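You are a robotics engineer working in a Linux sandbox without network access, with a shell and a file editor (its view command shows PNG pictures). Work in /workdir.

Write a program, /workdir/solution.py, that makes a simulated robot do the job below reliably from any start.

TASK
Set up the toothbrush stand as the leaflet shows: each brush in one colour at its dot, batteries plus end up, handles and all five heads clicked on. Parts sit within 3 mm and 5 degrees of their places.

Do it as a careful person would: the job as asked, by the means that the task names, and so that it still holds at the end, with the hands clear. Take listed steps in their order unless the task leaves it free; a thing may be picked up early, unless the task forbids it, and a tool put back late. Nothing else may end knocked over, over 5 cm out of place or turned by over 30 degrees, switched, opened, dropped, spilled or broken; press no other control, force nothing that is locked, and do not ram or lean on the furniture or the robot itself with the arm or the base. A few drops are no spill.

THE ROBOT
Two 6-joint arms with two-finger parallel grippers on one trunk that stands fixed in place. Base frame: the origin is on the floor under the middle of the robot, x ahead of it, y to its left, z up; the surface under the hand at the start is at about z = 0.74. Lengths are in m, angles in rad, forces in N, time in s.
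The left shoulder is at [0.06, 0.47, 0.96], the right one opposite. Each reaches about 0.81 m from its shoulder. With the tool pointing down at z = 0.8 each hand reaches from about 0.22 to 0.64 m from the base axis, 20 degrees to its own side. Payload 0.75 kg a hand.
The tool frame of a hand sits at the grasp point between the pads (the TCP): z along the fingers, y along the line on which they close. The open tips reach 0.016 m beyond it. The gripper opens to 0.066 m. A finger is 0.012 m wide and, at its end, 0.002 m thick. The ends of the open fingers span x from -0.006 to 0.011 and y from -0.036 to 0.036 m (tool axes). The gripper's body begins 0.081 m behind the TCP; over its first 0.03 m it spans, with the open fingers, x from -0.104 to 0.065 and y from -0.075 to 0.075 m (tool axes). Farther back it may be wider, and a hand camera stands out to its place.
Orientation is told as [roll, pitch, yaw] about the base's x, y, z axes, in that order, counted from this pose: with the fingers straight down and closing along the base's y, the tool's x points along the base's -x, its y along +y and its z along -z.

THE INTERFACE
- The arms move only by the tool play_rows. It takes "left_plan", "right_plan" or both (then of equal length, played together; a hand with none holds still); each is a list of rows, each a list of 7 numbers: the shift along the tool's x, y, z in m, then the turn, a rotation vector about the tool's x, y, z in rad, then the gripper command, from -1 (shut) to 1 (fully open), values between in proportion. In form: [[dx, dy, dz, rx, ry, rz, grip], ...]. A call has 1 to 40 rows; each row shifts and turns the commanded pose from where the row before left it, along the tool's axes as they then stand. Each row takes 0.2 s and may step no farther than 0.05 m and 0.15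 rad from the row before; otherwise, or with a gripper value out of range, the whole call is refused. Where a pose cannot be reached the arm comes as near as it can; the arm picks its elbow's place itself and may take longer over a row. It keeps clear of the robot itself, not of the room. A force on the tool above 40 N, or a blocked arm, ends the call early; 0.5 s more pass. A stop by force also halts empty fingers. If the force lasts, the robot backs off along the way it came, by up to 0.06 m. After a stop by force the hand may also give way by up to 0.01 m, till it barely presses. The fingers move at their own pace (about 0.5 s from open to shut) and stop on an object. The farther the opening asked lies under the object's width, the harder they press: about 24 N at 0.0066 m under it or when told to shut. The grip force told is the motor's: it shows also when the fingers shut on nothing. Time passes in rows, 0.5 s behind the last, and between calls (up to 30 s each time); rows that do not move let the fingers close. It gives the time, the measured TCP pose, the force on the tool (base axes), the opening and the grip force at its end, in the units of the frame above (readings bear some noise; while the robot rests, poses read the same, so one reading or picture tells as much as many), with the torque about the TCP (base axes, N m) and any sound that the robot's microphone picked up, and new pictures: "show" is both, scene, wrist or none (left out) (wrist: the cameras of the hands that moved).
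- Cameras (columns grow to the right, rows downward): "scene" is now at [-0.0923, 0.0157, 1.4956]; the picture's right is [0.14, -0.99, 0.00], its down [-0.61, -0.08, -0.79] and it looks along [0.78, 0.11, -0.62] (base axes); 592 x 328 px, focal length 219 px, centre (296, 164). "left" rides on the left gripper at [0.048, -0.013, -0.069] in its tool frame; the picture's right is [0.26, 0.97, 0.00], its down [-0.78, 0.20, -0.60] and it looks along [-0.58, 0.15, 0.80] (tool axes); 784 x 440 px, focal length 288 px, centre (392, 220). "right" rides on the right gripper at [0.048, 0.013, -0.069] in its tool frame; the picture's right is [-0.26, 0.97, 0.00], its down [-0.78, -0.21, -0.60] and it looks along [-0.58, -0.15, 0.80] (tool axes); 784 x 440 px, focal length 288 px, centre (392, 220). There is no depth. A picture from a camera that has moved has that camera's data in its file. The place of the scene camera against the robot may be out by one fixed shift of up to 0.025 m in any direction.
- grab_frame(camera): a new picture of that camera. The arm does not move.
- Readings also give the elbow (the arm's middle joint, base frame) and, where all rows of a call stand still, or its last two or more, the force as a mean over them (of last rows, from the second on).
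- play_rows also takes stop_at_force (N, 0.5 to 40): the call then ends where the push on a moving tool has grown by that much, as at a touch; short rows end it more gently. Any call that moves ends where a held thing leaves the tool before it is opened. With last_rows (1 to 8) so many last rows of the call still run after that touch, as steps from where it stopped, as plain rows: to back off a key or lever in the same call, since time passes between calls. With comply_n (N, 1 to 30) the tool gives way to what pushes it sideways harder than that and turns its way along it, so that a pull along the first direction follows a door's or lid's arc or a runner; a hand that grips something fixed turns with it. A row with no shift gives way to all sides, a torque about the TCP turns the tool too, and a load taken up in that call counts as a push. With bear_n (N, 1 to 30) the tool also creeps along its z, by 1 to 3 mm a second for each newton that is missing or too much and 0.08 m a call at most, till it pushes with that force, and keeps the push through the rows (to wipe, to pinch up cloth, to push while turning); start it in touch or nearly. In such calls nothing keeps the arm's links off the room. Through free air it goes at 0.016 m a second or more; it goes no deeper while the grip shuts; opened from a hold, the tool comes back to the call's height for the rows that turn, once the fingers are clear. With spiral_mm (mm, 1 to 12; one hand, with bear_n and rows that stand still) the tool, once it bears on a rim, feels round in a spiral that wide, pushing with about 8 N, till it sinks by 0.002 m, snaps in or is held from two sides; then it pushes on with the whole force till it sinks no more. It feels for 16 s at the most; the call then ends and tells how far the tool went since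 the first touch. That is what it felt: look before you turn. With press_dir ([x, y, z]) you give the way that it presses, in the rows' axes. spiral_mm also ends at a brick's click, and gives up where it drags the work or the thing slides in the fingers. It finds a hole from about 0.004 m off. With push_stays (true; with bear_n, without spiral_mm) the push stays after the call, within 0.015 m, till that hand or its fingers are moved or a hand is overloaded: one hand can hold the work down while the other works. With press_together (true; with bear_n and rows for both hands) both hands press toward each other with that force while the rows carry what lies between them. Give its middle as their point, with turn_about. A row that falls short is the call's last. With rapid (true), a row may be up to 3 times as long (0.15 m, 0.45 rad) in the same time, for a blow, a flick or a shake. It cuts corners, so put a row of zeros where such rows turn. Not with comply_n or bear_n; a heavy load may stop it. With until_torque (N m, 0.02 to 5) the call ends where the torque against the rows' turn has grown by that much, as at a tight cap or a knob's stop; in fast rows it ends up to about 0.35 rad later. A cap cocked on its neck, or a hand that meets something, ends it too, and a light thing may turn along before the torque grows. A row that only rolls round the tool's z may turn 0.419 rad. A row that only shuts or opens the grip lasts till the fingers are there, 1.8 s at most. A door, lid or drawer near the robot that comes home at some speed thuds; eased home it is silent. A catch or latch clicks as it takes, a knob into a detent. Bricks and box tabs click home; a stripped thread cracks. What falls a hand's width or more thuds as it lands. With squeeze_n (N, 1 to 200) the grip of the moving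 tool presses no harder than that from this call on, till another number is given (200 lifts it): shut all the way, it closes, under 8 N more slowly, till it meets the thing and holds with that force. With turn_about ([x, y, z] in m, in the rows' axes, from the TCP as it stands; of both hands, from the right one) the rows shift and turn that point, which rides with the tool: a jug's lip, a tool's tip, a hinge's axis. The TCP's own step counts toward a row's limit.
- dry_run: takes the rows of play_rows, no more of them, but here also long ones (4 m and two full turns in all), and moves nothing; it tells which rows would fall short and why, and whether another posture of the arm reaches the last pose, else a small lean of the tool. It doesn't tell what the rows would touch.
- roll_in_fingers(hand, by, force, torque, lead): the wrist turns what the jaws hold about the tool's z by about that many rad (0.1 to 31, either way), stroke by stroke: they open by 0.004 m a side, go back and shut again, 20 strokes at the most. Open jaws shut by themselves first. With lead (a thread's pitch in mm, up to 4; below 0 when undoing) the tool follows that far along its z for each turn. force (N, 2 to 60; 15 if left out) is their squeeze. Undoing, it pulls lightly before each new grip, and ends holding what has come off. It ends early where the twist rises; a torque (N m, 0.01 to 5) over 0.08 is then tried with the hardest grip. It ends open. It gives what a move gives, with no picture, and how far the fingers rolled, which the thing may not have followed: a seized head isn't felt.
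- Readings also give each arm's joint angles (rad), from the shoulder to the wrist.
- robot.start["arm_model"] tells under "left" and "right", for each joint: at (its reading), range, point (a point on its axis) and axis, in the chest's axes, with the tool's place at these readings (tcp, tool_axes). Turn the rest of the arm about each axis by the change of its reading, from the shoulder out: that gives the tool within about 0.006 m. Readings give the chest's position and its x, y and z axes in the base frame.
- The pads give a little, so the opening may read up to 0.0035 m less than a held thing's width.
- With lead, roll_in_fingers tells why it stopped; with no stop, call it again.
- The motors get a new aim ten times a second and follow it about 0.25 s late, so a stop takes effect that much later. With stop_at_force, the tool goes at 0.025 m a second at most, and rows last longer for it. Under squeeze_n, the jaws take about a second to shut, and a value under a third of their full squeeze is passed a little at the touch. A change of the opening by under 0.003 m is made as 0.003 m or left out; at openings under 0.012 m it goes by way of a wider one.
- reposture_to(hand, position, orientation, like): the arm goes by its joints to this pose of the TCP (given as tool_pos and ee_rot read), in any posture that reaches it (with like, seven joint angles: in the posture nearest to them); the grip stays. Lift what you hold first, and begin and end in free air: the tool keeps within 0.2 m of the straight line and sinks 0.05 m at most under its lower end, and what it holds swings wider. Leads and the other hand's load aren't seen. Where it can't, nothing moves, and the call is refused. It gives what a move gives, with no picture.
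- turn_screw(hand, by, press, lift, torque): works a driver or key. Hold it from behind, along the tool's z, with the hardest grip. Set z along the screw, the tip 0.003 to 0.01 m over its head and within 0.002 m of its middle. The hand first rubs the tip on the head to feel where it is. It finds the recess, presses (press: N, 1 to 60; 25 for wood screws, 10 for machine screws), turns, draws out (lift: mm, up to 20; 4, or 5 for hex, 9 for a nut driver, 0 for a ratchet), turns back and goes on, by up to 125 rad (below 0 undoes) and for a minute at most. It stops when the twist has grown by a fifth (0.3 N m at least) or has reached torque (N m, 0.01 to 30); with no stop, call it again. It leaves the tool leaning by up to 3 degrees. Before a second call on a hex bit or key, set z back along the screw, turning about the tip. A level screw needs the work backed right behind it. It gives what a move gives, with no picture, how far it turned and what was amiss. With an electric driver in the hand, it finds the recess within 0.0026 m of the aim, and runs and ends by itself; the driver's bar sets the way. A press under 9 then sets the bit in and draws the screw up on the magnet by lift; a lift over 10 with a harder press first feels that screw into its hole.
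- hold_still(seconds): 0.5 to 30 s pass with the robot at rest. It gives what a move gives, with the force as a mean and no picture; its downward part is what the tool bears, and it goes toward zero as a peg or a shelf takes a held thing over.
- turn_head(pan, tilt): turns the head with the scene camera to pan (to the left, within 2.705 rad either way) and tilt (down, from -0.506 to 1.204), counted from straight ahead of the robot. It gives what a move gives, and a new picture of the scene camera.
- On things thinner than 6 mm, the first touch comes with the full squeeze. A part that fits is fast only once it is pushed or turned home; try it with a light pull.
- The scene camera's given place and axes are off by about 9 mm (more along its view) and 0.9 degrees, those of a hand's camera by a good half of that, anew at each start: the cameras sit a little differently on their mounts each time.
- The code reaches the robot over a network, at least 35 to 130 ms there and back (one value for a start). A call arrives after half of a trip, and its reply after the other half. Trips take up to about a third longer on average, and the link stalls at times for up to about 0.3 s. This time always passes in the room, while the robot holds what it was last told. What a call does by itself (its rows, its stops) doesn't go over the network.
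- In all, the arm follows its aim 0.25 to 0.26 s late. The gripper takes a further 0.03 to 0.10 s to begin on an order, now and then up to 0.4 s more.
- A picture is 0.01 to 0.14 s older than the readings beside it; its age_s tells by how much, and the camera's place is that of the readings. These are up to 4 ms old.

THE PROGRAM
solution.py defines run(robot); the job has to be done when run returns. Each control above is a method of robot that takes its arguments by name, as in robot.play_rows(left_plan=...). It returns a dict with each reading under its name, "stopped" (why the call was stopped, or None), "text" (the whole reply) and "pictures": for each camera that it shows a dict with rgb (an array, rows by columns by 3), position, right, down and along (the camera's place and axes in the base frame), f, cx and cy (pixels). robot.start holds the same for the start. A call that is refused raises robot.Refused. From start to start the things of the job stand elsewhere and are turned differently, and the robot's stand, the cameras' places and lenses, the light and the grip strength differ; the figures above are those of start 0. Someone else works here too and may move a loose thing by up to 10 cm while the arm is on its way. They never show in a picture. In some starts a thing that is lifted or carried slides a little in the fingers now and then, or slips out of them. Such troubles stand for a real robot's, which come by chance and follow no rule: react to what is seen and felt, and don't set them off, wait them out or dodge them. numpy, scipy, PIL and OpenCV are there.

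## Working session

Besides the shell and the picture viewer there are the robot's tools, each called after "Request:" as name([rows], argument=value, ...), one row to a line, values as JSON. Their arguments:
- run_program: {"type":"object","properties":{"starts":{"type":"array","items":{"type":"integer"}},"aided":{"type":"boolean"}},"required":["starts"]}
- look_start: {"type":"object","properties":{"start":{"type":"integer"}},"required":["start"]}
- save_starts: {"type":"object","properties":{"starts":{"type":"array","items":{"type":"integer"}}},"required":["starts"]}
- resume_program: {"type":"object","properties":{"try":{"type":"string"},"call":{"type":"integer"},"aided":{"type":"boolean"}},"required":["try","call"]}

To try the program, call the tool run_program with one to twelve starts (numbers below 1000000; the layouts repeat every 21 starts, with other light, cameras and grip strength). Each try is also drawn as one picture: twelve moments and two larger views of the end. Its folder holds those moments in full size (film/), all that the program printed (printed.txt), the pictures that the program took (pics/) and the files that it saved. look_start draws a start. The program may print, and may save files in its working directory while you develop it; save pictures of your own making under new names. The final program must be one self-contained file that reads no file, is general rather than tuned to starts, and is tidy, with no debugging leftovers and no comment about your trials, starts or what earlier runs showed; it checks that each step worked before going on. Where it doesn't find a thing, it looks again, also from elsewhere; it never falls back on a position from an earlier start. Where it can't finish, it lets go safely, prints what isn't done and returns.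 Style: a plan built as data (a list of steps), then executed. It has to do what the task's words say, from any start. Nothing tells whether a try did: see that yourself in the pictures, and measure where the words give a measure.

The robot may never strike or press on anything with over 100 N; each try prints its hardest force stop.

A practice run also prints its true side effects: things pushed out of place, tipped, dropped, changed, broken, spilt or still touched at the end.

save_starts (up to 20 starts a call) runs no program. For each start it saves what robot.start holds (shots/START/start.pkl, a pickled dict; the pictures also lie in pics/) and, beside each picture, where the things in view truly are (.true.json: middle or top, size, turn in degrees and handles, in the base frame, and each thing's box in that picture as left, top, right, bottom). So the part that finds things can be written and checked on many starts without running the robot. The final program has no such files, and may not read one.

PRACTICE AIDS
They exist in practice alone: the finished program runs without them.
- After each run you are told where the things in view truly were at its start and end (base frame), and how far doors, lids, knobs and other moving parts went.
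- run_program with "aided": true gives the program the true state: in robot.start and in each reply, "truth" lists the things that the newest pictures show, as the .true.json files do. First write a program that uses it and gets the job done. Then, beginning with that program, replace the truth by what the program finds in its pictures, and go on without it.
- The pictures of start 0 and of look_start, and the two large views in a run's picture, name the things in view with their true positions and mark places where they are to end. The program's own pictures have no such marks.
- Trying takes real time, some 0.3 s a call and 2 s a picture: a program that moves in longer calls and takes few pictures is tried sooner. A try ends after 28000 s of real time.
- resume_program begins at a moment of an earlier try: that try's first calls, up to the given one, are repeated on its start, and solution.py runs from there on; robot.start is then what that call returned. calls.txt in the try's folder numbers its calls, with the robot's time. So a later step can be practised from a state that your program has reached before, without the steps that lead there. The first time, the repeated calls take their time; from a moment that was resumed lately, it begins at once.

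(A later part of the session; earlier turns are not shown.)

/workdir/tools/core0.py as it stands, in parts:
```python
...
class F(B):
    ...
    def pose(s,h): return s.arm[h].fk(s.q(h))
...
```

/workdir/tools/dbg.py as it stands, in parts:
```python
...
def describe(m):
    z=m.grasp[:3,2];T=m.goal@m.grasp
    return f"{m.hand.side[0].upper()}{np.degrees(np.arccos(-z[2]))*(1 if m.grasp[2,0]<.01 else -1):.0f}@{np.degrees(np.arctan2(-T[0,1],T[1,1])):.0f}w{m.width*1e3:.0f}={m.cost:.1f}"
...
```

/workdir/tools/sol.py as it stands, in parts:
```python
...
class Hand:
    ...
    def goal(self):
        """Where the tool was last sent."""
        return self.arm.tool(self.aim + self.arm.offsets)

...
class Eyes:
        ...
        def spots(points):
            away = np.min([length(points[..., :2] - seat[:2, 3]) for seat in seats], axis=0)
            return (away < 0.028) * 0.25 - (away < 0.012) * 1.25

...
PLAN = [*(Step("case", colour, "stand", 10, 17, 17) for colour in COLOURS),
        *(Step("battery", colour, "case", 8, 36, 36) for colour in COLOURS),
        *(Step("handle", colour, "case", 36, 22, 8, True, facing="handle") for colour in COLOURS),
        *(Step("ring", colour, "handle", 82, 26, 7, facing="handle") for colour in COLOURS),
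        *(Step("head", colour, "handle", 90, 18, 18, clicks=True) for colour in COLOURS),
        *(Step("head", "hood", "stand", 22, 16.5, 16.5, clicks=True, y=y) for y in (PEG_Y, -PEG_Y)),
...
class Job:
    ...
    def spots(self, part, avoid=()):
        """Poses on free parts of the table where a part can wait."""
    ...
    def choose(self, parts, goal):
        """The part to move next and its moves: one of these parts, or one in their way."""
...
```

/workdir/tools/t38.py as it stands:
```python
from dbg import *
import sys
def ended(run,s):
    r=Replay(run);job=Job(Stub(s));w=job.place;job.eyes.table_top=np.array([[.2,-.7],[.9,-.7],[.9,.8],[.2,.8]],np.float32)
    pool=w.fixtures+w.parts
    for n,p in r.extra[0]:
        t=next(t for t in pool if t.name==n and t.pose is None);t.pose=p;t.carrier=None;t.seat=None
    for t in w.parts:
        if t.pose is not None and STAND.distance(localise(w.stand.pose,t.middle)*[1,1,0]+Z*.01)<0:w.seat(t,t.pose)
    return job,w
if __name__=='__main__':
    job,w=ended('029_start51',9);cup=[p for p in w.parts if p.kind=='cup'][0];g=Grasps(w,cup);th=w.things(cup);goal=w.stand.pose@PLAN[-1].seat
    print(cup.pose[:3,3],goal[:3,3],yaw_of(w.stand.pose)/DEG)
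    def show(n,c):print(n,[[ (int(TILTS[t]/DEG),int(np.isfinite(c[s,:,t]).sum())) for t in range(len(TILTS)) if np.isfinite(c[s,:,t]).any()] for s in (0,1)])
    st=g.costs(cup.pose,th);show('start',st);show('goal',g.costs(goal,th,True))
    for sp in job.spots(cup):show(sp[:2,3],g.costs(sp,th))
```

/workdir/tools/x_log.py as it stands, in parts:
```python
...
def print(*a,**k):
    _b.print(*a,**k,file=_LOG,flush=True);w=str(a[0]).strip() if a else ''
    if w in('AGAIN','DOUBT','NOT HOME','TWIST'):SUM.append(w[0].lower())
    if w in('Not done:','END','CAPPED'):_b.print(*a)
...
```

```bash
cd /workdir; cat src/80_work.py
```

```text
# ------------------------------------------------------------ handling parts

HOVER = 4 * MM
LEAD = 2.5 * MM
STALLED = 4.5 * MM
# Offsets of the aim, in mm along the tool's x and y, for one try after another.
AIMS = [(0, 0)] * 4 + [(1, 0), (-1, 0), (0, 1), (0, -1)]
# The parts that the other hand's camera watches going in, even at the first try.
SPOTTED = ("ring", "head", "tube", "cup")
# The parts whose turn about their axis hardly shows from close by.
FACED = ("handle", "head", "tube")
# Those of them whose turn is checked from in front.
TURNED = ("handle", "tube")


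class Lost(Trouble):
    """A thing is not where the map has it."""

    def __init__(self, thing, where):
        super().__init__(f"the {thing.name} is not where it was")
        self.thing, self.where = thing, where


def steadied(prior, pose, axis, spread):
    """A prior that also holds the turn about one of a pose's axes to a spread (degrees)."""
    return prior + np.outer(*[np.r_[0, 0, 0, pose[:3, axis]] / (spread * DEG)] * 2)


def variance(shift):
    """The covariance of a pose that is unsure by a shift."""
    return np.outer(*[np.r_[shift, 0, 0, 0]] * 2)


def straightened(pose, point):
    """The pose set upright about one of its own points."""
    straight = level(0, 0, 0, yaw_of(pose))
    return shifted(straight, carry(pose, point) - carry(straight, point))


def guesses(pose, spread, way):
    """Poses and reaches (pixels) to start fits from, for a doubt (mm) mostly along a way."""
    return [(pose, 4), (pose, 2 * spread + 3), (pose, 4 * spread + 4),
            *((shifted(pose, unit(way) * sign * spread * MM), spread + 4) for sign in (-1, 1))]


def swung(pose, point, rotation):
    """The pose turned about a point, by a rotation vector."""
    return frame(point, turn(rotation)) @ shifted(pose, -point)


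def in_the_fingers(part, tool, looseness=1):
    """The prior for a part that is pinched, and so turns about the pinch."""
    lever = np.eye(6)
    lever[:3, 3:] = np.cross(np.eye(3), part.pose[:3, 3] - carry(tool, PINCH)).T
    tilts = (2.5, 4, 2.5) if part.kind == "head" else (1.2, 4, 1.5)
    prior = lever.T @ doubt((2, 1, 2.5), tilts, tool) @ lever / looseness ** 2
    return steadied(prior, part.pose, 2, 0.03) if part.kind in FACED else prior


def slips(part, pose, tool, swings):
    """Poses into which a pinched part may have slid, or else swung."""
    along, pinch = pose[:3, 2], carry(tool, PINCH)
    turns = [np.cross(tool[:3, 1], along) * angle for angle in (-6, 6)]
    turns += [tool[:3, 1] * angle for angle in (-24, -12, 12, 24) if swings]
    turns += [along * angle for angle in (-24, -12, 12, 24) if part.kind == "hood"]
    return [*(shifted(pose, along * shift * MM) for shift in (-14, -7, 0, 7)),
            *(swung(pose, pinch, rotation * DEG) for rotation in turns)]


def height_over(hand, home):
    return hand.tool[2, 3] - home[2, 3]


def misplacement(hand, home):
    """The step that takes the held part to where a tool pose would have it."""
    return step_between(hand.tool @ hand.hold, home @ hand.hold)


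class Fitter:
    """The skills of one pick and one placement."""

    def __init__(self, place, eyes):
        self.place, self.eyes = place, eyes
        self.base = self.seat = self.spotter = None

    def sight(self, part, view, spread, facing=False):
        """Puts a part on the map where a close view shows it."""
        place, board = self.place, part.carrier
        twist = 0.1 if (board or part.kind in FACED) and not facing else 6
        if board and spread > 1.5:
            found = track(board, view, doubt(spread, (0.4, 0.4, 2)),
                          guesses(board.pose, spread, view.eye - part.middle),
                          place.things(board), place.riders(board))
            NOTE("board", board, view, found, step_between(board.pose, found.pose))
            if found.match < 0.4:
                raise Lost(board, board.middle)
            place.put(board, straightened(found.pose, part.seat[:3, 3]))
            spread = 1.2
        prior = doubt(spread, (0.7, 0.7, twist) if part.upright else 4)
        found = track(part, view, prior, guesses(part.pose, spread, view.eye - part.middle),
                      place.things(part))
        NOTE("pre", part, view, found, step_between(part.pose, found.pose))
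        if found.count < 15 or found.merit(part) < (
                0.2 if bare_edges(part.at(found.pose), view, place.things(part)).match > 0.66 else 0.33):
            raise Lost(part, part.middle)
        pose = found.pose
        if part.kind in ROUND:
            pose = pose @ level(0, 0, 0, yaw_of(invert(pose) @ part.pose))
        part.pose = straightened(pose, part.shape.middle) if part.upright else pose

    def face(self, part):
        """A view of a handle's button or the tube's crimp, if a hand can get one."""
        place, front, options = self.place, -part.pose[:3, 1], []
        height, ways = (0.055, [front]) if part.kind == "handle" else (0.09, [Z + front, Z - front])
        point = carry(part.pose, Z * height)
        for hand in place.hands:
            for tool in place.viewpoints(hand, point, (0.16, 0.19, 0.23), TABLE + 0.09,
                                         tilts=range(0, 49, 12)):
                eye = (tool @ hand.mount)[:3, 3]
                angle = min(angle_between(eye - point, way) for way in ways)
                if angle < 65 * DEG and not hidden(point + AROUND, eye, place.things(part)).any():
                    options.append((angle + 3 * length(eye - point) + 0.3 * hand.parked, hand, tool))
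        return place.look_from(*min(options, key=lambda one: one[0])[1:]) if options else None

    def orient(self, part):
        """Makes sure of how a loose handle or the tube is turned."""
        if view := self.face(part):
            self.sight(part, view, 6, facing=True)
            if part.kind == "tube":
                self.eyes.read_tube(part, [view])
                print(" inks", part.inks)

    def skew(self, part):
        """By how much a handle or the tube is turned in its seat."""
        if not (view := self.face(part)):
            return 0
        self.see_stand(view, 4)
        found = self.see_seated(view, part, (1.5, 1.5, 1), 8)
        skew = yaw_of(invert(view.hand.drift @ part.pose) @ found.pose)
        print(" SKEW", part.name, round(skew / DEG, 1), round(found.match, 2))
        return skew if found.match > 0.5 else 0

    def roomy(self, width, tool, part):
        """The jaws' opening for going round a part: wide, as far as its neighbours allow."""
        tools = np.array([tool @ frame(-Z * back) for back in (0, 0.015, 0.03)])
        openings = np.minimum(width + 2 * JAW_MARGIN + np.array([8, 4, 0]) * MM, FULL_OPEN)
        return next((opening for opening in openings if self.place.clearance(
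            tools, gripper_balls(opening), self.place.things(part)).min() > 5 * MM), openings[-1])

    def reach_for(self, part, move):
        """Brings the open fingers round a part, steering by camera."""
        place, hand = self.place, move.hand
        back = stand_off(part.shape, move.grasp)
        hand.jaw = FULL_OPEN
        place.travel(hand, part.pose @ move.grasp @ back @ frame(-Z * 0.006))
        for spread in (6, 2, 2):
            tool, expected = part.pose @ move.grasp, part.middle
            hand.settle(tool @ back, tool[:3, 2], 1.5 * MM, tries=2)
            self.sight(part, hand.look(), spread)
            if length(part.middle - expected) < 4 * MM:
                break
        tool = part.pose @ move.grasp
        hand.set_jaw(self.roomy(move.width, tool, part))
        hand.slide(tool @ frame(-Z * 0.008), 0.008)
        hand.learn(0.7)
        for tolerance in (1.6, 2, 2.5, 3):
            hand.slide(part.pose @ move.grasp, SLOW)
            hand.learn(0.7)
            self.sight(part, hand.look(), 1.5)
            miss = localise(hand.tool, (part.pose @ move.grasp)[:3, 3])
            print(" at", miss / MM)
            if np.all(np.abs(miss) < np.array([1, 1.25, 1]) * tolerance * MM):
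                return
        raise Trouble(f"the fingers did not get round the {part.name}")

    def pinch(self, part, move):
        hand = move.hand
        part.tried.append(move)
        self.reach_for(part, move)
        hold, before = invert(hand.tool) @ part.pose, hand.tool
        hand.set_jaw(0, SQUEEZE.get(part.kind, 200))
        print(" grip", (step_between(before, hand.tool) * 1e3).round(1), round(hand.opening / MM, 1), hand.reply[hand.side + "_finger_force"])
        if not 0.5 * move.width < hand.opening < move.width + 5 * MM:
            hand.set_jaw(move.width + 2 * JAW_MARGIN)
            raise Trouble(f"the fingers missed the {part.name}")
        hand.load, hand.width, hand.drift = part, hand.opening, np.eye(4)
        if part.kind == "hood":
            skew = wrap(yaw_of(move.grasp) - np.pi / 2, np.pi)
            hold = swung(hold, PINCH, skew * hold[:3, 2])
        hand.grip = hand.hold = shifted(hold, -Y * carry(hold, Z * move.grip.height * MM)[1])
        part.carrier = part.seat = None

    def pick(self, part, move):
        hand = move.hand
        self.pinch(part, move)
        hand.slide(shifted(hand.goal, Z * 0.02), SLOW)
        print(" lift", hand.reply[hand.side + "_wrist_force"], step_between(hand.goal, hand.tool)[:3] / MM)
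        hand.slide(shifted(hand.goal, Z * 0.02))
        if self.see_load(hand, hand.look(), 5).match < 0.2:
            raise Trouble(f"the {part.name} is held badly")

    @staticmethod
    def feel_load(hand):
        if hand.opening < 0.3 * hand.width:
            part, hand.load = hand.load, None
            part.pose = None
            raise Lost(part, carry(hand.tool, PINCH))

    def around(self, hand, *without):
        """The things on the map, as a hand's last view of the stand puts them."""
        return [thing.at(hand.drift @ thing.pose) for thing in self.place.things(*without)]

    def see_load(self, hand, view, spread):
        """Fits the held part, which tells how it lies in the fingers."""
        self.feel_load(hand)
        part = hand.load.at(view.tool @ hand.grip)
        found = track(part, view, in_the_fingers(part, view.tool),
                      guesses(view.tool @ hand.hold, spread, Z), self.around(hand))
        NOTE("held", part, view, found, step_between(hand.hold, invert(view.tool) @ found.pose))
        found = self.see_slip(hand, [view], found.pose) or found
        if found.match > 0.25:
            hand.hold = invert(view.tool) @ found.pose
        return found

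    def see_slip(self, hand, views, pose):
        """A far better fit of the held part than a pose, if it has slid in the fingers."""
        part, tool, others = hand.load, views[0].tool, self.around(hand)
        before = [bare_edges(part.at(pose), view, others) for view in views]
        if min(edges.match for edges in before) > 0.62:
            return None
        trials = map(part.at, slips(part, pose, tool, swings=len(views) > 1 or part.kind != "head"))
        best = max((fit(trial, views, in_the_fingers(trial, tool, 2.5), 10, others)
                    for trial in trials), key=lambda found: found.agreed.sum())
        after = [bare_edges(part.at(best.pose), view, others) for view in views]
        NOTE("slip", part, views[0], best, step_between(invert(tool) @ pose, invert(tool) @ best.pose))
        print("   edges", [(round(e.match, 2), e.count) for e in before + after])
        if min(edges.match for edges in after) > 0.66 and any(
                new.agreed.sum() > 1.3 * old.agreed.sum() + 5 for old, new in zip(before, after)):
            print("SLIPPED")
            hand.grip = invert(tool) @ best.pose
            return best
        return None

    def see_stand(self, view, spread, more=()):
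        """Notes by how much a view shows the stand off the map."""
        stand, hand = self.place.stand, view.hand
        found = track(stand, view, doubt(2, 0.15), guesses(hand.drift @ stand.pose, spread, Z),
                      [*self.around(hand, stand), *more])
        NOTE("stand", stand, view, found, step_between(stand.pose, found.pose))
        if found.match < 0.4 and found.count > 40:
            raise Lost(stand, stand.middle)
        hand.drift = found.pose @ invert(stand.pose)

    def see_seated(self, view, part, spread, twist=0.1, more=()):
        """Fits a part on the stand, with its ring, in a view whose drift is known."""
        trial, others = part.at(view.hand.drift @ part.pose), self.around(view.hand, part)
        rings = [other for other in others if other.kind == "ring" and other.seated
                 and part.kind == "handle" and other.colour == part.colour]
        found = track(trial, view, doubt(spread, (0.7, 0.7, twist)),
                      guesses(trial.pose, max(spread), Z), [*others, *more], rings)
        NOTE("base", part, view, found, step_between(trial.pose, found.pose))
        return found

    def see_seat(self, view, spread, held):
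        """The pose that the held part is to get, as a view shows it."""
        self.see_stand(view, spread, [held])
        if self.base is self.place.stand:
            return view.hand.drift @ self.base.pose @ self.seat
        spread = (1, 1, 0.4) if view.hand.load else (1.5, 1.5, 2)
        return self.see_seated(view, self.base, spread, more=[held]).pose @ self.seat

    def post_spotter(self, hand, point):
        """Sends the free hand to where its camera sees a point from another side."""
        place, other = self.place, self.place.partner(hand)
        tools = place.viewpoints(other, point, (0.17, 0.2, 0.24, 0.29), TABLE + 0.06,
                                 tilts=range(24, 61, 12))
        rays = (tools @ other.mount)[:, :3, 3] - point
        crossing = length(np.cross(unit(rays), unit((hand.tool @ hand.mount)[:3, 3] - point)))
        costs = 3 * length(rays) - crossing + 0.5 * ramp(unit(rays)[:, 2], 0.6, 0.85)
        things = place.things(self.base, place.stand)
        for number in np.argsort(costs)[:60]:
            if crossing[number] < 0.5 or hidden(point + AROUND, point + rays[number], things).any():
                continue
            margin, paths = place.route(other, tools[number], detours=0)
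            if margin > 0 and place.elbow_room(other, np.vstack(paths)) > 0.055:
                other.jaw, other.drift, self.spotter = FULL_OPEN, np.eye(4), other
                place.follow(other, margin, paths)
                other.play([other.command] * 2)
                print(" spotter", rays[number] * 1e3, round(crossing[number], 2))
                return

    def cross_check(self, hand, view, found, target, spread):
        """Mends the held part's place along the camera's line of sight, by the other camera.

        Only how far to the side that camera sees the part counts, not how high.
        """
        side, held = self.spotter.look(), hand.load.at(view.tool @ hand.hold)
        across = self.spotter.drift @ invert(hand.drift)
        side.hide_gripper(across @ view.tool, view.opening)
        across = self.see_seat(side, spread, held.at(across @ held.pose)) @ invert(target)
        side.pose, sight = invert(across) @ side.pose, unit(view.eye - held.pose[:3, 3])
        noise = np.linalg.inv(doubt(0.3, 0.7)) + variance(2 * MM * sight)
        prior = loosened(found.information + in_the_fingers(held, view.tool), noise)
        if held.kind in FACED:
            prior = steadied(prior, held.pose, 2, 0.02)
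        loose = loosened(prior, variance(2.5 * MM * Z))
        seen = track(held, side, loose, guesses(held.pose, 2.5, sight), self.around(hand))
        step = np.linalg.solve(prior, loose @ step_between(held.pose, seen.pose))
        NOTE("side", held, side, seen, step)
        if seen.count > 15 and (slipped := self.see_slip(hand, [view, side], seen.pose)):
            hand.hold = invert(view.tool) @ slipped.pose
        elif seen.count > 8 and seen.match > 0.4:
            hand.hold = invert(view.tool) @ nudged(held.pose, step)

    def aim(self, hand, spread):
        """Looks, and gives the tool's pose that has the held part in its seat."""
        view = hand.look()
        found = self.see_load(hand, view, spread)
        target = self.see_seat(view, spread, hand.load.at(view.tool @ hand.hold))
        if self.spotter:
            self.cross_check(hand, view, found, target, max(spread, 3))
        held = hand.load.at(view.tool @ hand.hold)
        if held.kind in ROUND:
            target = target @ level(0, 0, 0, yaw_of(invert(target) @ held.pose))
        miss = step_between(held.pose, target)
        print(" miss", (miss[:3] / MM).round(2), (miss[3:] / DEG).round(1))
        home = target @ invert(hand.hold)
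        gap = self.place.clearance(home[None], gripper_balls(hand.width), self.around(hand))[0]
        if hand.arm.leeway(home) < -0.06 or gap < -2 * MM:
            raise Trouble(f"the {held.name} has slid too far in the fingers")
        return home

    @staticmethod
    def lower(hand, home, height, stride):
        """Goes down a tool pose's upright line to a height, or till it stalls."""
        next_height = hand.goal[2, 3] - home[2, 3]
        while next_height > height + 0.1 * MM:
            next_height = max(height, next_height - stride)
            hand.slide(shifted(home, Z * next_height), CREEP)
            behind = hand.tool[2, 3] - hand.goal[2, 3]
            print(f"   {next_height / MM:.0f}:{(hand.tool[2, 3] - home[2, 3]) / MM:.1f}({hand.reply[hand.side + '_wrist_force'][2]:.0f})", ((hand.tool - home)[:2, 3] / MM).round(1), end="")
            if behind > STALLED:
                return False
            if behind < 0.5 * STALLED and stride > 0.004:
                hand.learn(0.5)
        return True

    def line_up(self, hand, home, height, offset):
        """Holds the part at a height over its seat, till a look shows it in line."""
        for number in range(4):
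            hand.settle(shifted(home, Z * height + offset), tolerance=0.6 * MM, tries=4)
            home = self.aim(hand, 2)
            miss = misplacement(hand, shifted(home, offset))
            if length(miss[:2]) < (0.7 + 0.2 * number) * MM and length(miss[3:]) < 1.5 * DEG:
                break
        return home

    @staticmethod
    def press(hand, home, floor, force, strongest):
        """Feeds the part down its line, harder whenever it sticks.

        Ends at a click, at the floor or past the strongest force; true in the first two cases.
        """
        while "snap" not in hand.sounds and (height := height_over(hand, home)) > floor:
            if force > strongest or length((hand.tool - home)[:2, 3]) > 8 * MM:
                return False
            try:
                hand.push(shifted(home, Z * (height - LEAD)), -Z * force)
            except Stopped as stop:
                print(stop)
                return "snap" in hand.sounds
            print(f"   {force}N:{height_over(hand, home) / MM:.1f}({hand.reply[hand.side + '_wrist_force'][2]:.0f})", ((hand.tool - home)[:2, 3] / MM).round(1), round(yaw_of(hand.tool @ invert(home)) / DEG, 1), hand.sounds, end="")
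            force += (2 if force < 8 else 4) * (height - height_over(hand, home) < MM)
        return True

    def enter(self, hand, home, step, offset):
        """Takes the lined-up part gently into the mouth of its fit.

        Gives the tool's home as last seen, and whether the part went in.
        """
        depth, entry = step.depth * MM, step.entry * MM
        if depth > entry:
            if not self.lower(hand, shifted(home, offset), entry + HOVER,
                              max(0.005, (depth - entry) / 4)):
                return home, False
            home = self.aim(hand, 1.5)
        hand.sounds, inside = "", entry - max(4 * MM, entry / 6)
        self.lower(hand, shifted(home, offset), inside - MM, 0.004)
        print()
        home = self.aim(hand, 1.5)
        miss = misplacement(hand, home)
        print(" ENTRY", step.kind, (miss[:2] / MM).round(1), round((height_over(hand, home) - entry) / MM, 1))
        if height_over(hand, home) > inside + 1.5 * MM and length(miss[:2]) > 1.5 * MM:
            return home, False
        if height_over(hand, home) > inside:
            if not self.press(hand, home, inside, 0, 8 if step.clicks else 4):
                return home, False
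        return home, length(miss[:2]) < 4 * MM

    def drive_home(self, hand, home, step):
        """Pushes the part all the way into its seat; gives its home and whether it got there."""
        for strongest in (8, 12, 20):
            if step.clicks:
                self.press(hand, home, -5 * MM, 2, 32)
            elif self.press(hand, home, 2 * MM, 0, strongest):
                self.press(hand, home, -4 * MM, 4, 4)
            print()
            hand.relax()
            home = self.aim(hand, 2)
            miss = misplacement(hand, home)
            if length(miss[:2]) > 3 * MM or length(miss[3:5]) > 6 * DEG:
                break
            if "snap" in hand.sounds if step.clicks else miss[2] > -2 * MM:
                return home, True
            print("NOT HOME")
            if -miss[2] > max(0.7 * step.entry * MM, 8 * MM):
                break
        return home, "snap" in hand.sounds and step.clicks

    def square_up(self, hand, home):
        """Turns a seated part about its axis till it faces the front."""
        for _ in range(3):
            yaw = misplacement(hand, home)[5]
            if hand.load.kind in ROUND or abs(yaw) < 1.3 * DEG:
                return
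            hand.slide(swung(hand.tool, (hand.tool @ hand.hold)[:3, 3], Z * yaw), CREEP)
            home = self.aim(hand, 1.5)

    def insert(self, hand, base, step, goal):
        """Steers the held part into its seat, trying again where it jams.

        False if it is in, but would not click.
        """
        self.base, self.seat, self.spotter = base, invert(base.pose) @ goal, None
        home, hand.drift, hover = goal @ invert(hand.hold), np.eye(4), step.depth * MM + HOVER
        self.place.travel(hand, shifted(home, Z * (hover + 0.015)))
        hand.settle(shifted(home, Z * (hover + 0.008)), tolerance=3 * MM, tries=2)
        home = self.aim(hand, 5)
        for number, (x, y) in enumerate(AIMS):
            if number == (step.kind not in SPOTTED):
                self.post_spotter(hand, carry(goal, Z * step.entry * MM))
                home = self.aim(hand, 5)
            offset = home[:3, :2] @ [x, y] * [MM, MM, 0]
            home, done = self.enter(hand, self.line_up(hand, home, hover, offset), step, offset)
            if done:
                home, done = self.drive_home(hand, home, step)
                if done or (step.clicks and length(misplacement(hand, home)[:3]) < 4 * MM):
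                    self.square_up(hand, home)
                    return done
            print("AGAIN")
            hand.relax()
            hand.slide(shifted(hand.goal, Z * max(hover - height_over(hand, home), HOVER)), SLOW)
            home = self.aim(hand, 2)
        raise Trouble(f"the {hand.load.name} did not go in")

    def twist(self, part, move):
        """Turns a part in its seat to the move's goal."""
        hand, part.carrier = move.hand, None
        try:
            self.pinch(part, move)
            turned = swung(hand.tool, part.pose[:3, 3], step_between(part.pose, move.goal)[5] * Z)
            hand.slide(turned, CREEP)
            hand.learn(1)
            hand.slide(turned, CREEP)
        finally:
            if hand.load:
                self.release(hand)
            self.place.seat(part, move.goal)

    def set_down(self, hand, goal):
        """Lowers the held part till the table bears it, and lets go."""
        self.place.travel(hand, shifted(goal @ invert(hand.hold), Z * 0.025))
        self.see_load(hand, hand.look(), 4)
        home, part = goal @ invert(hand.hold), hand.load
        hand.settle(shifted(home, Z * 0.008), tolerance=2 * MM)
        self.lower(hand, home, -0.015, 0.002)
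        print()
        hand.relax()
        self.release(hand)
        if part.upright:
            part.pose = level(*part.pose[:3, 3], yaw_of(part.pose))

    @staticmethod
    def release(hand):
        part, back = hand.load, stand_off(hand.load.shape, invert(hand.hold))
        part.pose, hand.load = hand.tool @ hand.hold, None
        hand.set_jaw(hand.width + 2 * JAW_MARGIN)
        hand.slide(hand.goal @ back, 0.008)

    def sits(self, part, view):
        """Tells whether a view shows a part in its seat."""
        self.see_stand(view, 2)
        found = self.see_seated(view, part, (2, 2, 2))
        miss = part.at(found.pose).middle - carry(view.hand.drift, part.middle)
        print(" sits", part.name, round(found.match, 2), round(found.merit(part), 2), miss / MM)
        return found.merit(part) > 0.35 and length(miss) < 3 * MM

    def stayed(self, hand, part):
        """Tells whether a part stayed in its seat when the fingers left it."""
        if self.sits(part, hand.look()):
            return True
        print("DOUBT")
        tools = self.place.viewpoints(hand, part.middle, (0.18, 0.22))
        return any(self.sits(part, self.place.look_from(hand, tool))
                   for tool in tools[::len(tools) // 3 + 1])

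    def pull_stand(self, hand, grasp, wall, poses):
        """Pinches a wall of the stand and pulls it through some poses."""
        place, width = self.place, wall[3] * MM
        hand.jaw, hand.drift = width + 2 * WALL_MARGIN, np.eye(4)
        place.travel(hand, shifted(poses[0] @ grasp, Z * 0.03))
        hand.settle(shifted(poses[0] @ grasp, Z * 0.02), tries=1)
        self.see_stand(hand.look(), 5)
        tool = hand.drift @ poses[0] @ grasp
        hand.settle(shifted(tool, Z * 0.012))
        if self.lower(hand, tool, 0, 0.004):
            hand.set_jaw(0)
        print(" pinch", hand.opening, (hand.tool - tool)[:3, 3] * 1e3)
        if abs(hand.opening - width) > 0.005:
            raise Trouble("the fingers missed the stand")
        offset = tool[:3, 3] - (poses[0] @ grasp)[:3, 3]
        try:
            hand.haul([hand.arm.joints(shifted(pose @ grasp, offset)) for pose in poses[1:]])
            print(" dragged", hand.opening, step_between(hand.goal, hand.tool) * 1e3, hand.reply[hand.side + "_wrist_force"])
        finally:
            hand.relax()
            end = hand.tool @ invert(grasp)
            place.put(place.stand, level(*end[:2, 3], TABLE, yaw_of(end)))
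            hand.set_jaw(width + WALL_MARGIN)
            hand.slide(shifted(hand.goal, Z * 0.04), 0.008)
```

```bash
cd /workdir; cat src/60_world.py src/50_hand.py
```

```text
# ------------------------------------------------------------ the workplace

CRUISE = 0.135
# Mean and spread of the changes to the joints with which a way round things is sought.
DETOUR = ([0, -0.15, 0, 0, 0, 0], [0.12, 0.1, 0.12, 0, 0.12, 0])


def kit():
    parts = []
    for colour in COLOURS:
        parts += [Thing(f"{colour} case", "case", case_shape(colour), colour),
                  Thing(f"{colour} handle", "handle", handle_shape(colour), colour),
                  Thing(f"{colour} ring", "ring", ring_shape(colour), colour)]
    parts += [Thing("tube", "tube", TUBE, "red"), Thing("cup", "cup", CUP, "yellow"),
              Thing("hood", "hood", HOOD, "clear")]
    parts += [Thing("battery", "battery", BATTERY, "red") for _ in range(3)]
    return parts + [Thing("head", "head", HEAD, "grey") for _ in range(5)]


class Workplace:
    """What stands where, and how the hands get about in it."""

    def __init__(self, robot):
        self.robot = robot
        self.hands = [Hand(robot, "left"), Hand(robot, "right")]
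        self.stand = Thing("stand", "stand", STAND, "white")
        self.leaflet = Thing("leaflet", "leaflet", LEAFLET, "white")
        self.handle_board = Thing("handle board", "board", HANDLE_BOARD, "wood")
        self.peg_board = Thing("peg board", "board", PEG_BOARD, "wood")
        self.fixtures = [self.stand, self.leaflet, self.handle_board, self.peg_board]
        self.parts = kit()
        for part in self.parts:
            part.carrier = {"handle": self.handle_board, "ring": self.peg_board,
                            "head": self.peg_board}.get(part.kind)
        for head, peg in zip(self.parts[-len(HEAD_PEGS):], HEAD_PEGS):
            head.seat = peg

    def riders(self, carrier):
        return [part for part in self.parts if part.carrier is carrier and part.seat is not None]

    def put(self, thing, pose):
        """Puts a thing on the map, with all that rides on it."""
        thing.pose = pose
        for rider in self.riders(thing):
            rider.pose = None if pose is None else pose @ rider.seat

    def seat(self, part, pose):
        """Notes that a part is on the stand."""
        part.pose, part.carrier, part.seat = pose, self.stand, invert(self.stand.pose) @ pose

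    def things(self, *without):
        """Everything whose place is known and that no hand holds."""
        without = [*without, *(hand.load for hand in self.hands)]
        return [thing for thing in self.fixtures + self.parts
                if thing.pose is not None and thing not in without]

    @staticmethod
    def clearance(tools, balls, things, table=True):
        """For each tool pose, the least gap (up to 3 cm) from balls in its frame."""
        centres = tools[:, :3, :3] @ balls[:, :3].T + tools[:, :3, 3:]
        centres, radii = centres.swapaxes(0, 1).reshape(3, -1), np.tile(balls[:, 3], len(tools))
        gaps = centres[2] - (TABLE if table else 0)
        for thing in things:
            skin, near = carry(thing.pose, thing.shape.skin).T, slice(None)
            for axis in (2, 1, 0):
                low, high = skin[axis].min(), skin[axis].max()
                close = np.abs(centres[axis, near] - (low + high) / 2) - radii[near]
                close = np.flatnonzero(close < (high - low) / 2 + 0.03)
                near = close if axis == 2 else near[close]
            if len(near):
                gaps[near] = np.minimum(gaps[near], thing.distance(centres[:, near].T))
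        return np.minimum((gaps - radii).reshape(len(tools), len(balls)).min(1), 0.03)

    @staticmethod
    def bulk(hand):
        """Balls for a hand's gripper and for what it holds."""
        balls = gripper_balls(hand.opening)
        if hand.load:
            skin = carry(hand.hold, hand.load.shape.skin[::5])
            balls = np.vstack([balls, np.c_[skin, np.zeros(len(skin))]])
        return balls

    @staticmethod
    def ascent(hand, tool, rise):
        """Joint angles straight up from a tool pose, as far as the arm reaches."""
        tools = np.array([shifted(tool, Z * z) for z in np.linspace(0, max(rise, 0), 12)])
        leeway = hand.arm.leeway(tools)
        reached = np.logical_and.accumulate(leeway >= min(leeway[0], -0.05))
        return hand.arm.within(hand.arm.joints(tools[reached]))

    def route(self, hand, tool, detours=150):
        """Joint paths up, across and down to a pose: the plainest that keep clear of things.

        Gives by how much they keep the gap that is wanted, and the paths.
        """
        ends, balls, things = np.array([hand.goal, tool]), self.bulk(hand), self.things()
        tight = self.clearance(ends, balls, things) - MM
        lowest = [(carry(end, balls[:, :3])[:, 2] - balls[:, 3]).min() for end in ends]
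        short = length(ends[0, :3, 3] - ends[1, :3, 3]) < 0.03
        heights = np.arange(TABLE + (0 if short else CRUISE), TABLE + 0.34, 0.02)
        chance, best = np.random.default_rng(0), (-np.inf, None)
        for number, height in enumerate([*heights, *chance.choice(heights, detours)]):
            up, down = (self.ascent(hand, end, height - low) for end, low in zip(ends, lowest))
            corners = [up[-1], down[-1]]
            if number >= len(heights):
                corners[1:1] = hand.arm.within(corners + chance.normal(*DETOUR, (2, 6)), 0.04)
            across = np.vstack([np.linspace(a, b, int(np.abs(b - a).max() / 0.04) + 2)
                                for a, b in zip(corners, corners[1:])])
            tools = np.array([hand.arm.tool(joints) for joints in across])
            away = length(tools[:, None, :3, 3] - ends[:, :3, 3])
            margin = np.min(self.clearance(tools, balls, things)
                            - np.minimum((tight + 0.3 * away).min(1), 0.022))
            if margin > best[0]:
                best = margin, (up, across, down[::-1])
            if margin > 0:
                break
        if number >= len(heights):
            print(" DETOUR", number, round(best[0] / MM, 1))
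        return best

    def partner(self, hand):
        return self.hands[1 - self.hands.index(hand)]

    def elbow_room(self, hand, path):
        """The least gap to the other arm along a joint path."""
        theirs = self.partner(hand).limbs(self.partner(hand).joints)
        return min((cdist(ours[:, :3], theirs[:, :3]) - ours[:, 3:] - theirs[:, 3]).min()
                   for ours in map(hand.limbs, path))

    @staticmethod
    def follow(hand, margin, paths):
        paces = (GENTLE, FAST if margin > 0 else GENTLE, GENTLE)
        hand.play([command for path, pace in zip(paths, paces)
                   for command in hand.commands(path, pace)])

    def travel(self, hand, tool):
        """Moves a hand through free air, with the other one out of the way."""
        self.park(self.partner(hand))
        if hand.astray:
            self.park(hand)
        margin, paths = self.route(hand, tool)
        if margin < -0.014:
            raise Trouble(f"the {hand.side} hand has no free way")
        self.follow(hand, margin, paths)

    def park(self, hand, directly=False):
        if not hand.parked:
            rest = tool_pose((0.33, 0.55 * hand.arm.sign, 1.04), 0.3 * hand.arm.sign, 0)
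            for _ in range(0 if directly else 3):
                with contextlib.suppress(OutOfReach):
                    self.follow(hand, *self.route(hand, rest))
                    break
            hand.reposture(hand.arm.joints(rest))
            hand.parked = True

    def viewpoints(self, hand, point, distances, floor=TABLE + 0.16, swings=range(-90, 91, 15),
                   tilts=range(-12, 37, 12)):
        """Free tool poses from which the camera sees a point below the fingertips."""
        bearing = np.arctan2(*(point - hand.arm.shoulder)[1::-1])
        sight = turn(Y * -15 * DEG) @ Z
        tools = np.array([tool_pose(point, bearing + swing * DEG, tilt * DEG)
                          @ frame(-hand.mount[:3, 3] - distance * sight)
                          for distance in distances for swing in swings for tilt in tilts])
        tools = tools[(hand.arm.leeway(tools) > 0.05) & (tools[:, 2, 3] > floor)]
        return tools[self.clearance(tools, gripper_balls(FULL_OPEN), self.things()) > 0.029]

    def look_from(self, hand, tool):
        self.travel(hand, tool)
        hand.jaw = hand.jaw if hand.load else FULL_OPEN
        hand.play([hand.command] * 2)
        return hand.look()


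# ------------------------------------------------------------------- hands

CAMERA_MOUNT = {
    "left": frame((0.0478, -0.0128, -0.0697), turn((-0.5436, -0.4187, 1.2645))),
    "right": frame((0.0478, 0.0128, -0.0697), turn((-0.4485, -0.5825, 1.7595)))}
STIFFNESS = np.array([130.0, 210.0, 210.0, 100.0, 150.0, 50.0])
# How far a command lies from its joint when that moves down or up, in rad.
SLACK = np.array([[-3, -31, -17, -3, -8, -3], [3, -5, 1, 3, 4, 3]]) * 1e-3
FAST, GENTLE, SLOW, CREEP = 0.04, 0.015, 0.003, 0.001
READ_JOINTS = [0, 1, 3, 4, 5, 6]
WHITE = 195.0


class Stopped(Trouble):
    """The robot ended a move early."""


class OutOfReach(Stopped):
    """The robot fell short of a row."""


class Hand:
    """One arm, steered joint by joint so that friction and sag are made up for."""

    def __init__(self, robot, side):
        self.robot, self.side, self.arm = robot, side, Arm(side)
        self.reply = robot.start
        self.mount = CAMERA_MOUNT[side]
        self.white = np.ones(3) * WHITE
        self.slack = SLACK.copy()
        self.way = np.zeros(6)
        self.command = self.aim = self.reading
        self.sent, self.jaw = self.arm.tool(self.command), FULL_OPEN
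        self.parked, self.astray, self.sounds = False, True, ""
        self.drift = np.eye(4)
        self.load = self.grip = self.hold = self.width = self.open_view = None

    @property
    def reading(self):
        """The motors' angles, refined by the more finely told position of the tool."""
        angles = np.array(self.reply[self.side + "_joint angles"])[READ_JOINTS] * self.arm.sense
        rest = self.reply[self.side + "_tool_pos"] - self.arm.tool(angles)[:3, 3]
        return angles + np.linalg.lstsq(self.arm.jacobian(angles)[:3], rest, rcond=0.05)[0]

    @property
    def joints(self):
        return self.reading + self.arm.offsets

    @property
    def tool(self):
        """Where the tool is."""
        return self.arm.tool(self.joints)

    @property
    def goal(self):
        """Where the tool was last sent."""
        return self.arm.tool(self.aim + self.arm.offsets)

    @property
    def opening(self):
        return self.reply[self.side + "_opening"]

    def lag(self):
        """What a command needs beyond its aim, given the way each joint last went."""
        return self.slack.mean(0) + self.way * (self.slack[1] - self.slack[0]) / 2

    def row(self, tool):
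        """The row that takes the commanded pose to another, as finely as the robot reads it."""
        step = invert(self.sent) @ tool
        shift = np.round(step[:3, 3], 4)
        rotation = np.round(turn_vector(step[:3, :3]) / DEG, 2) * DEG
        self.sent = self.sent @ frame(shift, turn(rotation))
        return [*shift.tolist(), *rotation.tolist(), float(2 * self.jaw / FULL_OPEN - 1)]

    def play(self, commands, **options):
        """Sends joint commands as rows."""
        rows = []
        for command in commands:
            pieces = int(np.abs(command - self.command).sum() / 0.05) + 1
            tools = [self.arm.tool(end) for end in np.linspace(self.command, command, pieces + 1)]
            for tool, following in zip(tools[1:-1], tools[2:]):
                ahead = step_between(self.sent, following)
                if length(ahead[:3]) > 0.048 or length(ahead[3:]) > 0.145:
                    rows.append(self.row(tool))
            rows.append(self.row(tools[-1]))
            self.command = command
        for first in range(0, len(rows), 40):
            self.reply = self.robot.play_rows(**{self.side + "_plan": rows[first:first + 40]},
                                              **options)
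            self.sounds += str(self.reply.get("heard", ""))
            if self.reply["stopped"] or "out of reach" in self.reply["text"]:
                self.command = self.aim = self.reading
                self.sent, self.way = self.arm.tool(self.command), np.zeros(6)
                self.astray, self.parked = True, False
                if self.reply["stopped"]:
                    raise Stopped(f"the {self.side} hand was stopped: {self.reply['stopped']}")
                raise OutOfReach(f"the {self.side} hand was sent out of its reach")

    def commands(self, path, pace):
        """Joint commands that take the arm through true joint angles at a pace a row."""
        path = np.vstack([self.aim, np.array(path) - self.arm.offsets])
        tools = [self.arm.tool(joints) for joints in path]
        steps = np.array([step_between(a, b) for a, b in zip(tools, tools[1:])])
        run = np.cumsum(np.r_[0, np.maximum(length(steps[:, :3]), 0.33 * length(steps[:, 3:]))
                              + 1e-9])
        marks = np.linspace(0, run[-1], int(run[-1] / pace) + 2)[1:]
        commands, anchor = [], self.aim
        for self.aim in np.array([np.interp(marks, run, column) for column in path.T]).T:
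            moved = self.aim - anchor
            turned = (np.abs(moved) > 0.0015) | (moved * self.way > 0)
            self.way = np.where(turned, np.sign(moved), self.way)
            anchor = np.where(turned, self.aim, anchor)
            commands.append(self.aim + self.lag())
        self.parked = False
        return commands

    def line(self, start, end, stride=0.01):
        """Joint angles along a straight move of the tool."""
        step = step_between(start, end)
        shares = np.linspace(0, 1, int(length(step * [1, 1, 1, 0.2, 0.2, 0.2]) / stride) + 2)
        tools = np.array([nudged(start, share * step) for share in shares[1:]])
        return self.arm.within(self.arm.joints(tools))

    def slide(self, tool, pace=GENTLE):
        commands = self.commands(self.line(self.goal, tool), pace)
        self.play(commands + commands[-1:])

    def learn(self, gain):
        """Mends the slack of each joint's present way by how far it missed its aim."""
        change = gain * np.clip(self.aim - self.reading, -0.012, 0.012)
        slack = self.slack + change * (0.75 + 0.25 * np.outer((-1, 1), self.way))
        self.slack = np.clip(slack, SLACK - 0.03, SLACK + 0.03)

    def settle(self, tool, way=-Z, tolerance=0.8 * MM, tries=3):
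        """Comes to a pose along a way, every joint ending on a known side of its slack."""
        goal = self.arm.joints(tool)
        if self.arm.leeway(tool) < -0.15:
            raise Trouble(f"the {self.side} hand cannot get to where it is needed")
        rate = np.linalg.lstsq(self.arm.jacobian(goal), np.r_[way, 0, 0, 0], rcond=0.003)[0]
        sign = np.where(np.abs(rate) < 0.15, 1, np.sign(rate))
        back = goal - sign * np.clip(np.abs(rate) * 0.01, 0.008, 0.12)
        for number in range(tries):
            commands = self.commands([back], GENTLE)
            commands += commands[-1:] + self.commands([goal], CREEP)
            self.play(commands + commands[-1:])
            miss = self.tool[:3, 3] - tool[:3, 3]
            if length(miss) > 0.025:
                raise Trouble(f"the {self.side} hand did not get to where it was sent")
            self.learn(0.8 / (1 + 0.7 * number))
            if length(np.cross(miss, way)) < tolerance and abs(miss @ way) < 2.5 * MM:
                break

    def ease(self, command, rows):
        """Changes the command evenly over some rows, and waits for the arm."""
        self.play([*np.linspace(self.command, command, rows + 1)[1:], command])

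    def surplus(self, force):
        """What a command needs beyond its aim for the tool to push with a force."""
        return self.arm.jacobian(self.aim + self.arm.offsets)[:3].T @ force / STIFFNESS

    def push(self, tool, force):
        """Heads for a pose near by, with a force on top of the arm's own pull."""
        self.commands(self.line(self.goal, tool), SLOW)
        extra = self.surplus(force)
        self.way = np.where(np.abs(extra) > 0.015, np.sign(extra), self.way)
        self.ease(self.aim + self.lag() + extra, 3)

    def haul(self, path):
        """Drags something heavy through joint angles, bearing a little of its weight."""
        commands = []
        for joints in path:
            way = unit((self.arm.tool(joints) - self.goal)[:3, 3])
            commands += [command + self.surplus(6 * way + 4 * Z)
                         for command in self.commands([joints], 0.005)]
        self.play(commands + commands[-1:] * 2)
        for force in (10, 14):
            rest = (self.goal - self.tool)[:3, 3] * [1, 1, 0]
            if rest @ way > 0.005:
                self.ease(self.aim + self.lag() + self.surplus(force * unit(rest) + 4 * Z), 6)

    def relax(self):
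        """Stops pushing, without moving."""
        self.aim, self.way = self.reading, np.zeros(6)
        end = self.aim + self.lag()
        self.ease(end, 2 + int(length(end - self.command) / 0.02))

    def set_jaw(self, opening, squeeze=200):
        self.jaw = min(opening, FULL_OPEN)
        self.play([self.command] * (3 if opening else 6), squeeze_n=squeeze)

    def reposture(self, joints):
        """Goes to true joint angles in free air, and makes the command known again."""
        aim = joints - self.arm.offsets
        tool, like = self.arm.tool(aim), np.insert(aim * self.arm.sense, 2, 0)
        angles = Rotation.from_matrix(tool[:3, :3] @ POINTING_DOWN).as_euler("xyz")
        self.reply = self.robot.reposture_to(hand=self.side, position=tool[:3, 3].tolist(),
                                             orientation=angles.tolist(), like=like.tolist())
        self.command, self.aim, self.sent, self.way = aim, aim, tool, np.zeros(6)
        if self.astray:
            self.slack, self.astray = SLACK.copy(), False

    def limbs(self, joints):
        """Balls in the base frame for the gripper and the forearm."""
        tool, pivots, _ = self.arm.chain(joints)
        balls = gripper_balls(self.opening)
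        return np.vstack([np.c_[carry(tool, balls[:, :3]), balls[:, 3]],
                          np.c_[np.linspace(pivots[2], pivots[3], 8), np.full(8, 0.04)]])

    def look(self):
        picture = self.robot.grab_frame(camera=self.side)["pictures"][self.side]
        return self.view(picture, self.reading, self.opening)

    def view(self, picture, reading, opening):
        view = View(picture, self.camera(reading), self.white)
        view.hand, view.reading, view.opening = self, reading, opening
        view.tool = self.arm.tool(reading + self.arm.offsets)
        view.hide_fingers(view.tool, opening)
        if opening > 0.9 * FULL_OPEN:
            self.open_view = view
        return view

    def camera(self, reading):
        return self.arm.tool(reading + self.arm.offsets) @ self.mount


# ------------------------------------------------------------- calibration

def loosened(information, noise):
    """An information matrix with a further covariance of noise on top."""
    return np.linalg.solve(np.eye(len(noise)) + information @ noise, information)


class Calibration:
    """Finds joint offsets and camera mounts from sightings of the resting stand."""

    SPREAD = np.r_[[0.04] * 6, [4 * MM] * 3, [0.5 * DEG] * 3]
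    READING_NOISE = 0.001

    def __init__(self, hands):
        self.hands = hands
        self.errors = np.zeros((len(hands), 12))
        self.places, self.sightings, self.mounts = [], [], []

    def new_place(self, pose):
        self.places.append(np.r_[pose[:2, 3], yaw_of(pose)])

    @property
    def place(self):
        x, y, yaw = self.places[-1]
        return level(x, y, TABLE, yaw)

    @staticmethod
    def slopes(hand, joints, point):
        """How a pose seen at a point is nudged by each of a hand's twelve errors."""
        tool, pivots, axes = hand.arm.chain(joints)
        pivots = np.vstack([pivots, [(tool @ hand.mount)[:3, 3]] * 3])
        axes = np.vstack([axes, tool[:3, :3].T])
        turns = np.vstack([np.cross(axes, point - pivots).T, axes.T])
        return np.c_[turns[:, :6], np.vstack([tool[:3, :3], np.zeros((3, 3))]), turns[:, 6:]]

    def note(self, view, found):
        slopes = self.slopes(view.hand, view.reading + view.hand.arm.offsets, found.pose[:3, 3])
        noise = (slopes[:, :6] @ slopes[:, :6].T * self.READING_NOISE ** 2
                 + np.linalg.inv(doubt(0.2, 0.04)))
        self.sightings.append((view.hand, view.reading, len(self.places) - 1,
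                               invert(view.pose) @ found.pose, loosened(found.information, noise)))

    def note_fingers(self, hand, views):
        """Takes in where a camera sits, from the fingers in the mean of its pictures."""
        mean = dict(views[0].picture, rgb=sum(view.raw / len(views) for view in views))
        fingers = Thing("fingers", "fingers", fingertips(views[0].opening), "finger", np.eye(4))
        found = fit(fingers, [View(mean, hand.mount, hand.white)], doubt(5, 0.7), 30)
        if found.match > 0.55:
            lever = np.eye(6)
            lever[:3, 3:] = np.cross(np.eye(3), hand.mount[:3, 3])
            weight = loosened(found.information, np.linalg.inv(doubt(0.2, 0.3)))
            errors = step_between(CAMERA_MOUNT[hand.side], invert(found.pose) @ hand.mount)
            self.mounts.append((self.hands.index(hand), errors, lever.T @ weight @ lever))

    def add(self, view, found):
        self.note(view, found)
        self.solve()

    def solve(self):
        for _ in range(4):
            self.improve()

    def improve(self):
        size = self.errors.size
        normal = np.diag(np.r_[np.tile(self.SPREAD ** -2.0, len(self.hands)),
                               np.ones(3 * len(self.places))])
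        pull = -normal @ np.r_[self.errors.ravel(), np.zeros(3 * len(self.places))]
        for number, errors, weight in self.mounts:
            span = slice(12 * number + 6, 12 * number + 12)
            normal[span, span] += weight
            pull[span] += weight @ (errors - self.errors[number, 6:])
        self.misses = []
        for hand, reading, place, seen, weight in self.sightings:
            x, y, yaw = self.places[place]
            pose = hand.camera(reading) @ seen
            miss = step_between(pose, level(x, y, TABLE, yaw))
            slopes = np.zeros((6, len(pull)))
            first = 12 * self.hands.index(hand)
            slopes[:, first:first + 12] = self.slopes(hand, reading + hand.arm.offsets, pose[:3, 3])
            slopes[[0, 1, 5], size + 3 * place + np.arange(3)] = -1
            self.misses.append(miss @ weight @ miss)
            weight = weight / (1 + self.misses[-1] / 20)
            normal += slopes.T @ weight @ slopes
            pull += slopes.T @ weight @ miss
        change = np.linalg.solve(normal, pull)
        self.errors += change[:size].reshape(self.errors.shape)
        self.places = list(self.places + change[size:].reshape(-1, 3))
        for hand, errors in zip(self.hands, self.errors):
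            hand.arm.offsets = errors[:6].copy()
            hand.mount = nudged(CAMERA_MOUNT[hand.side], errors[6:])

    def telling(self, hand, tools, point, count):
        """Those of the tool poses whose views together tell most about the errors."""
        slopes = [np.c_[self.slopes(hand, hand.arm.joints(tool), point), np.eye(6)[:, [0, 1, 5]]]
                  for tool in tools]
        gains = np.array([slope.T @ doubt(1.5, 0.3) @ slope for slope in slopes])
        known, chosen = np.diag(np.r_[self.SPREAD ** -2.0, 1, 1, 1]), []
        for _ in range(min(count, len(tools))):
            worth = np.linalg.slogdet(known + gains)[1]
            worth[chosen] = -np.inf
            chosen.append(int(worth.argmax()))
            known = known + gains[chosen[-1]]
        return tools[chosen]
```

```bash
cd /workdir/tools; cat > t39.py <<'E'
from t38 import *
job,w=ended('029_start51',9);cup=[p for p in w.parts if p.kind=='cup'][0];goal=w.stand.pose@PLAN[-1].seat
print(cup.pose[:3,3],goal[:3,3])
try:
    p,m=job.choose([cup],goal);print(p.name,[describe(x) for x in m],[x.goal[:2,3] for x in m])
except Exception as t:print(repr(t))
print([s[:2,3] for s in job.spots(cup)])
E
python t39.py; grep -n "table_top" ../src/*; tail -20 ../runs/029_start51/trace.txt | cut -c1-200
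```

```text
[ 0.7  -0.06  0.74] [ 0.24 -0.03  0.76]
cup ['R56@102w57=6.3'] [array([ 0.24, -0.03])]
[array([0.26, 0.1 ]), array([0.26, 0.18]), array([ 0.32, -0.12]), array([0.26, 0.18]), array([0.28, 0.74]), array([0.32, 0.24]), array([ 0.28, -0.2 ]), array([ 0.34, -0.26]), array([ 0.36, -0.64]), array([ 0.74, -0.16]), array([ 0.72, -0.08]), array([0.66, 0.02])]
../src/65_eyes.py:167:        self.table_top = cv2.convexHull(ground.xy[top].astype(np.float32))
../src/65_eyes.py:170:        return np.array([[cv2.pointPolygonTest(self.table_top, point, True) > 0.05
TRUE toothpaste tube [ 0.7 -0.8  0. ] yaw 4.0 tilt 0 stand [0.371, 0.032] -157.0
  [1333]stand stand m0.99/0.99 n31 [-0.4  0.3 -0.4] [-0.  0.  0.]
  [1333]base tube m0.87/0.87 n90 [-1.2  2.8 -0. ] [ 0.6 -0.1  4.4]
 SKEW tube 4.4 0.87
TWIST
  [1336]pre tube m0.78/0.80 n137 [ 0.1  1.  -0.9] [-0.4 -0.5 -0. ]
  [1340]pre tube m0.90/0.91 n185 [-1.5  4.4  4. ] [1.2 0.5 0. ]
 at [ 0.32 -0.14 -5.18]
  [1342]pre tube m0.89/0.91 n185 [-0.8  1.9  0.6] [1.5 0.5 0. ]
 at [-1.88 -0.69 -3.07]
  [1344]pre tube m0.88/0.90 n189 [-0.6  1.4 -0.3] [1.5 0.6 0. ]
 at [-0.78 -0.52 -0.83]
 grip [-1.8  1.4  0.9  1.7  2.  -4.5] 26.2 7.9
  [1352]stand stand m0.97/0.97 n29 [-0.7  0.1 -0.4] [-0.  0.  0.]
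  [1352]base tube m0.88/0.88 n83 [-1.7  2.4 -0.6] [ 0.4  0.  -1.7]
 SKEW tube -1.7 0.88
MARK 19 1353
TROUBLE DeadEnd('no way to bring the cup to its place') 1353
Not done: cup at the cup socket: no way to bring the cup to its place
END call 1357 t2665 cpu225  2a 5d 10aaana 13<right hand cannot get to where it is nee> 17aaaa 18t 19<ay to bring the cup to its place>
```

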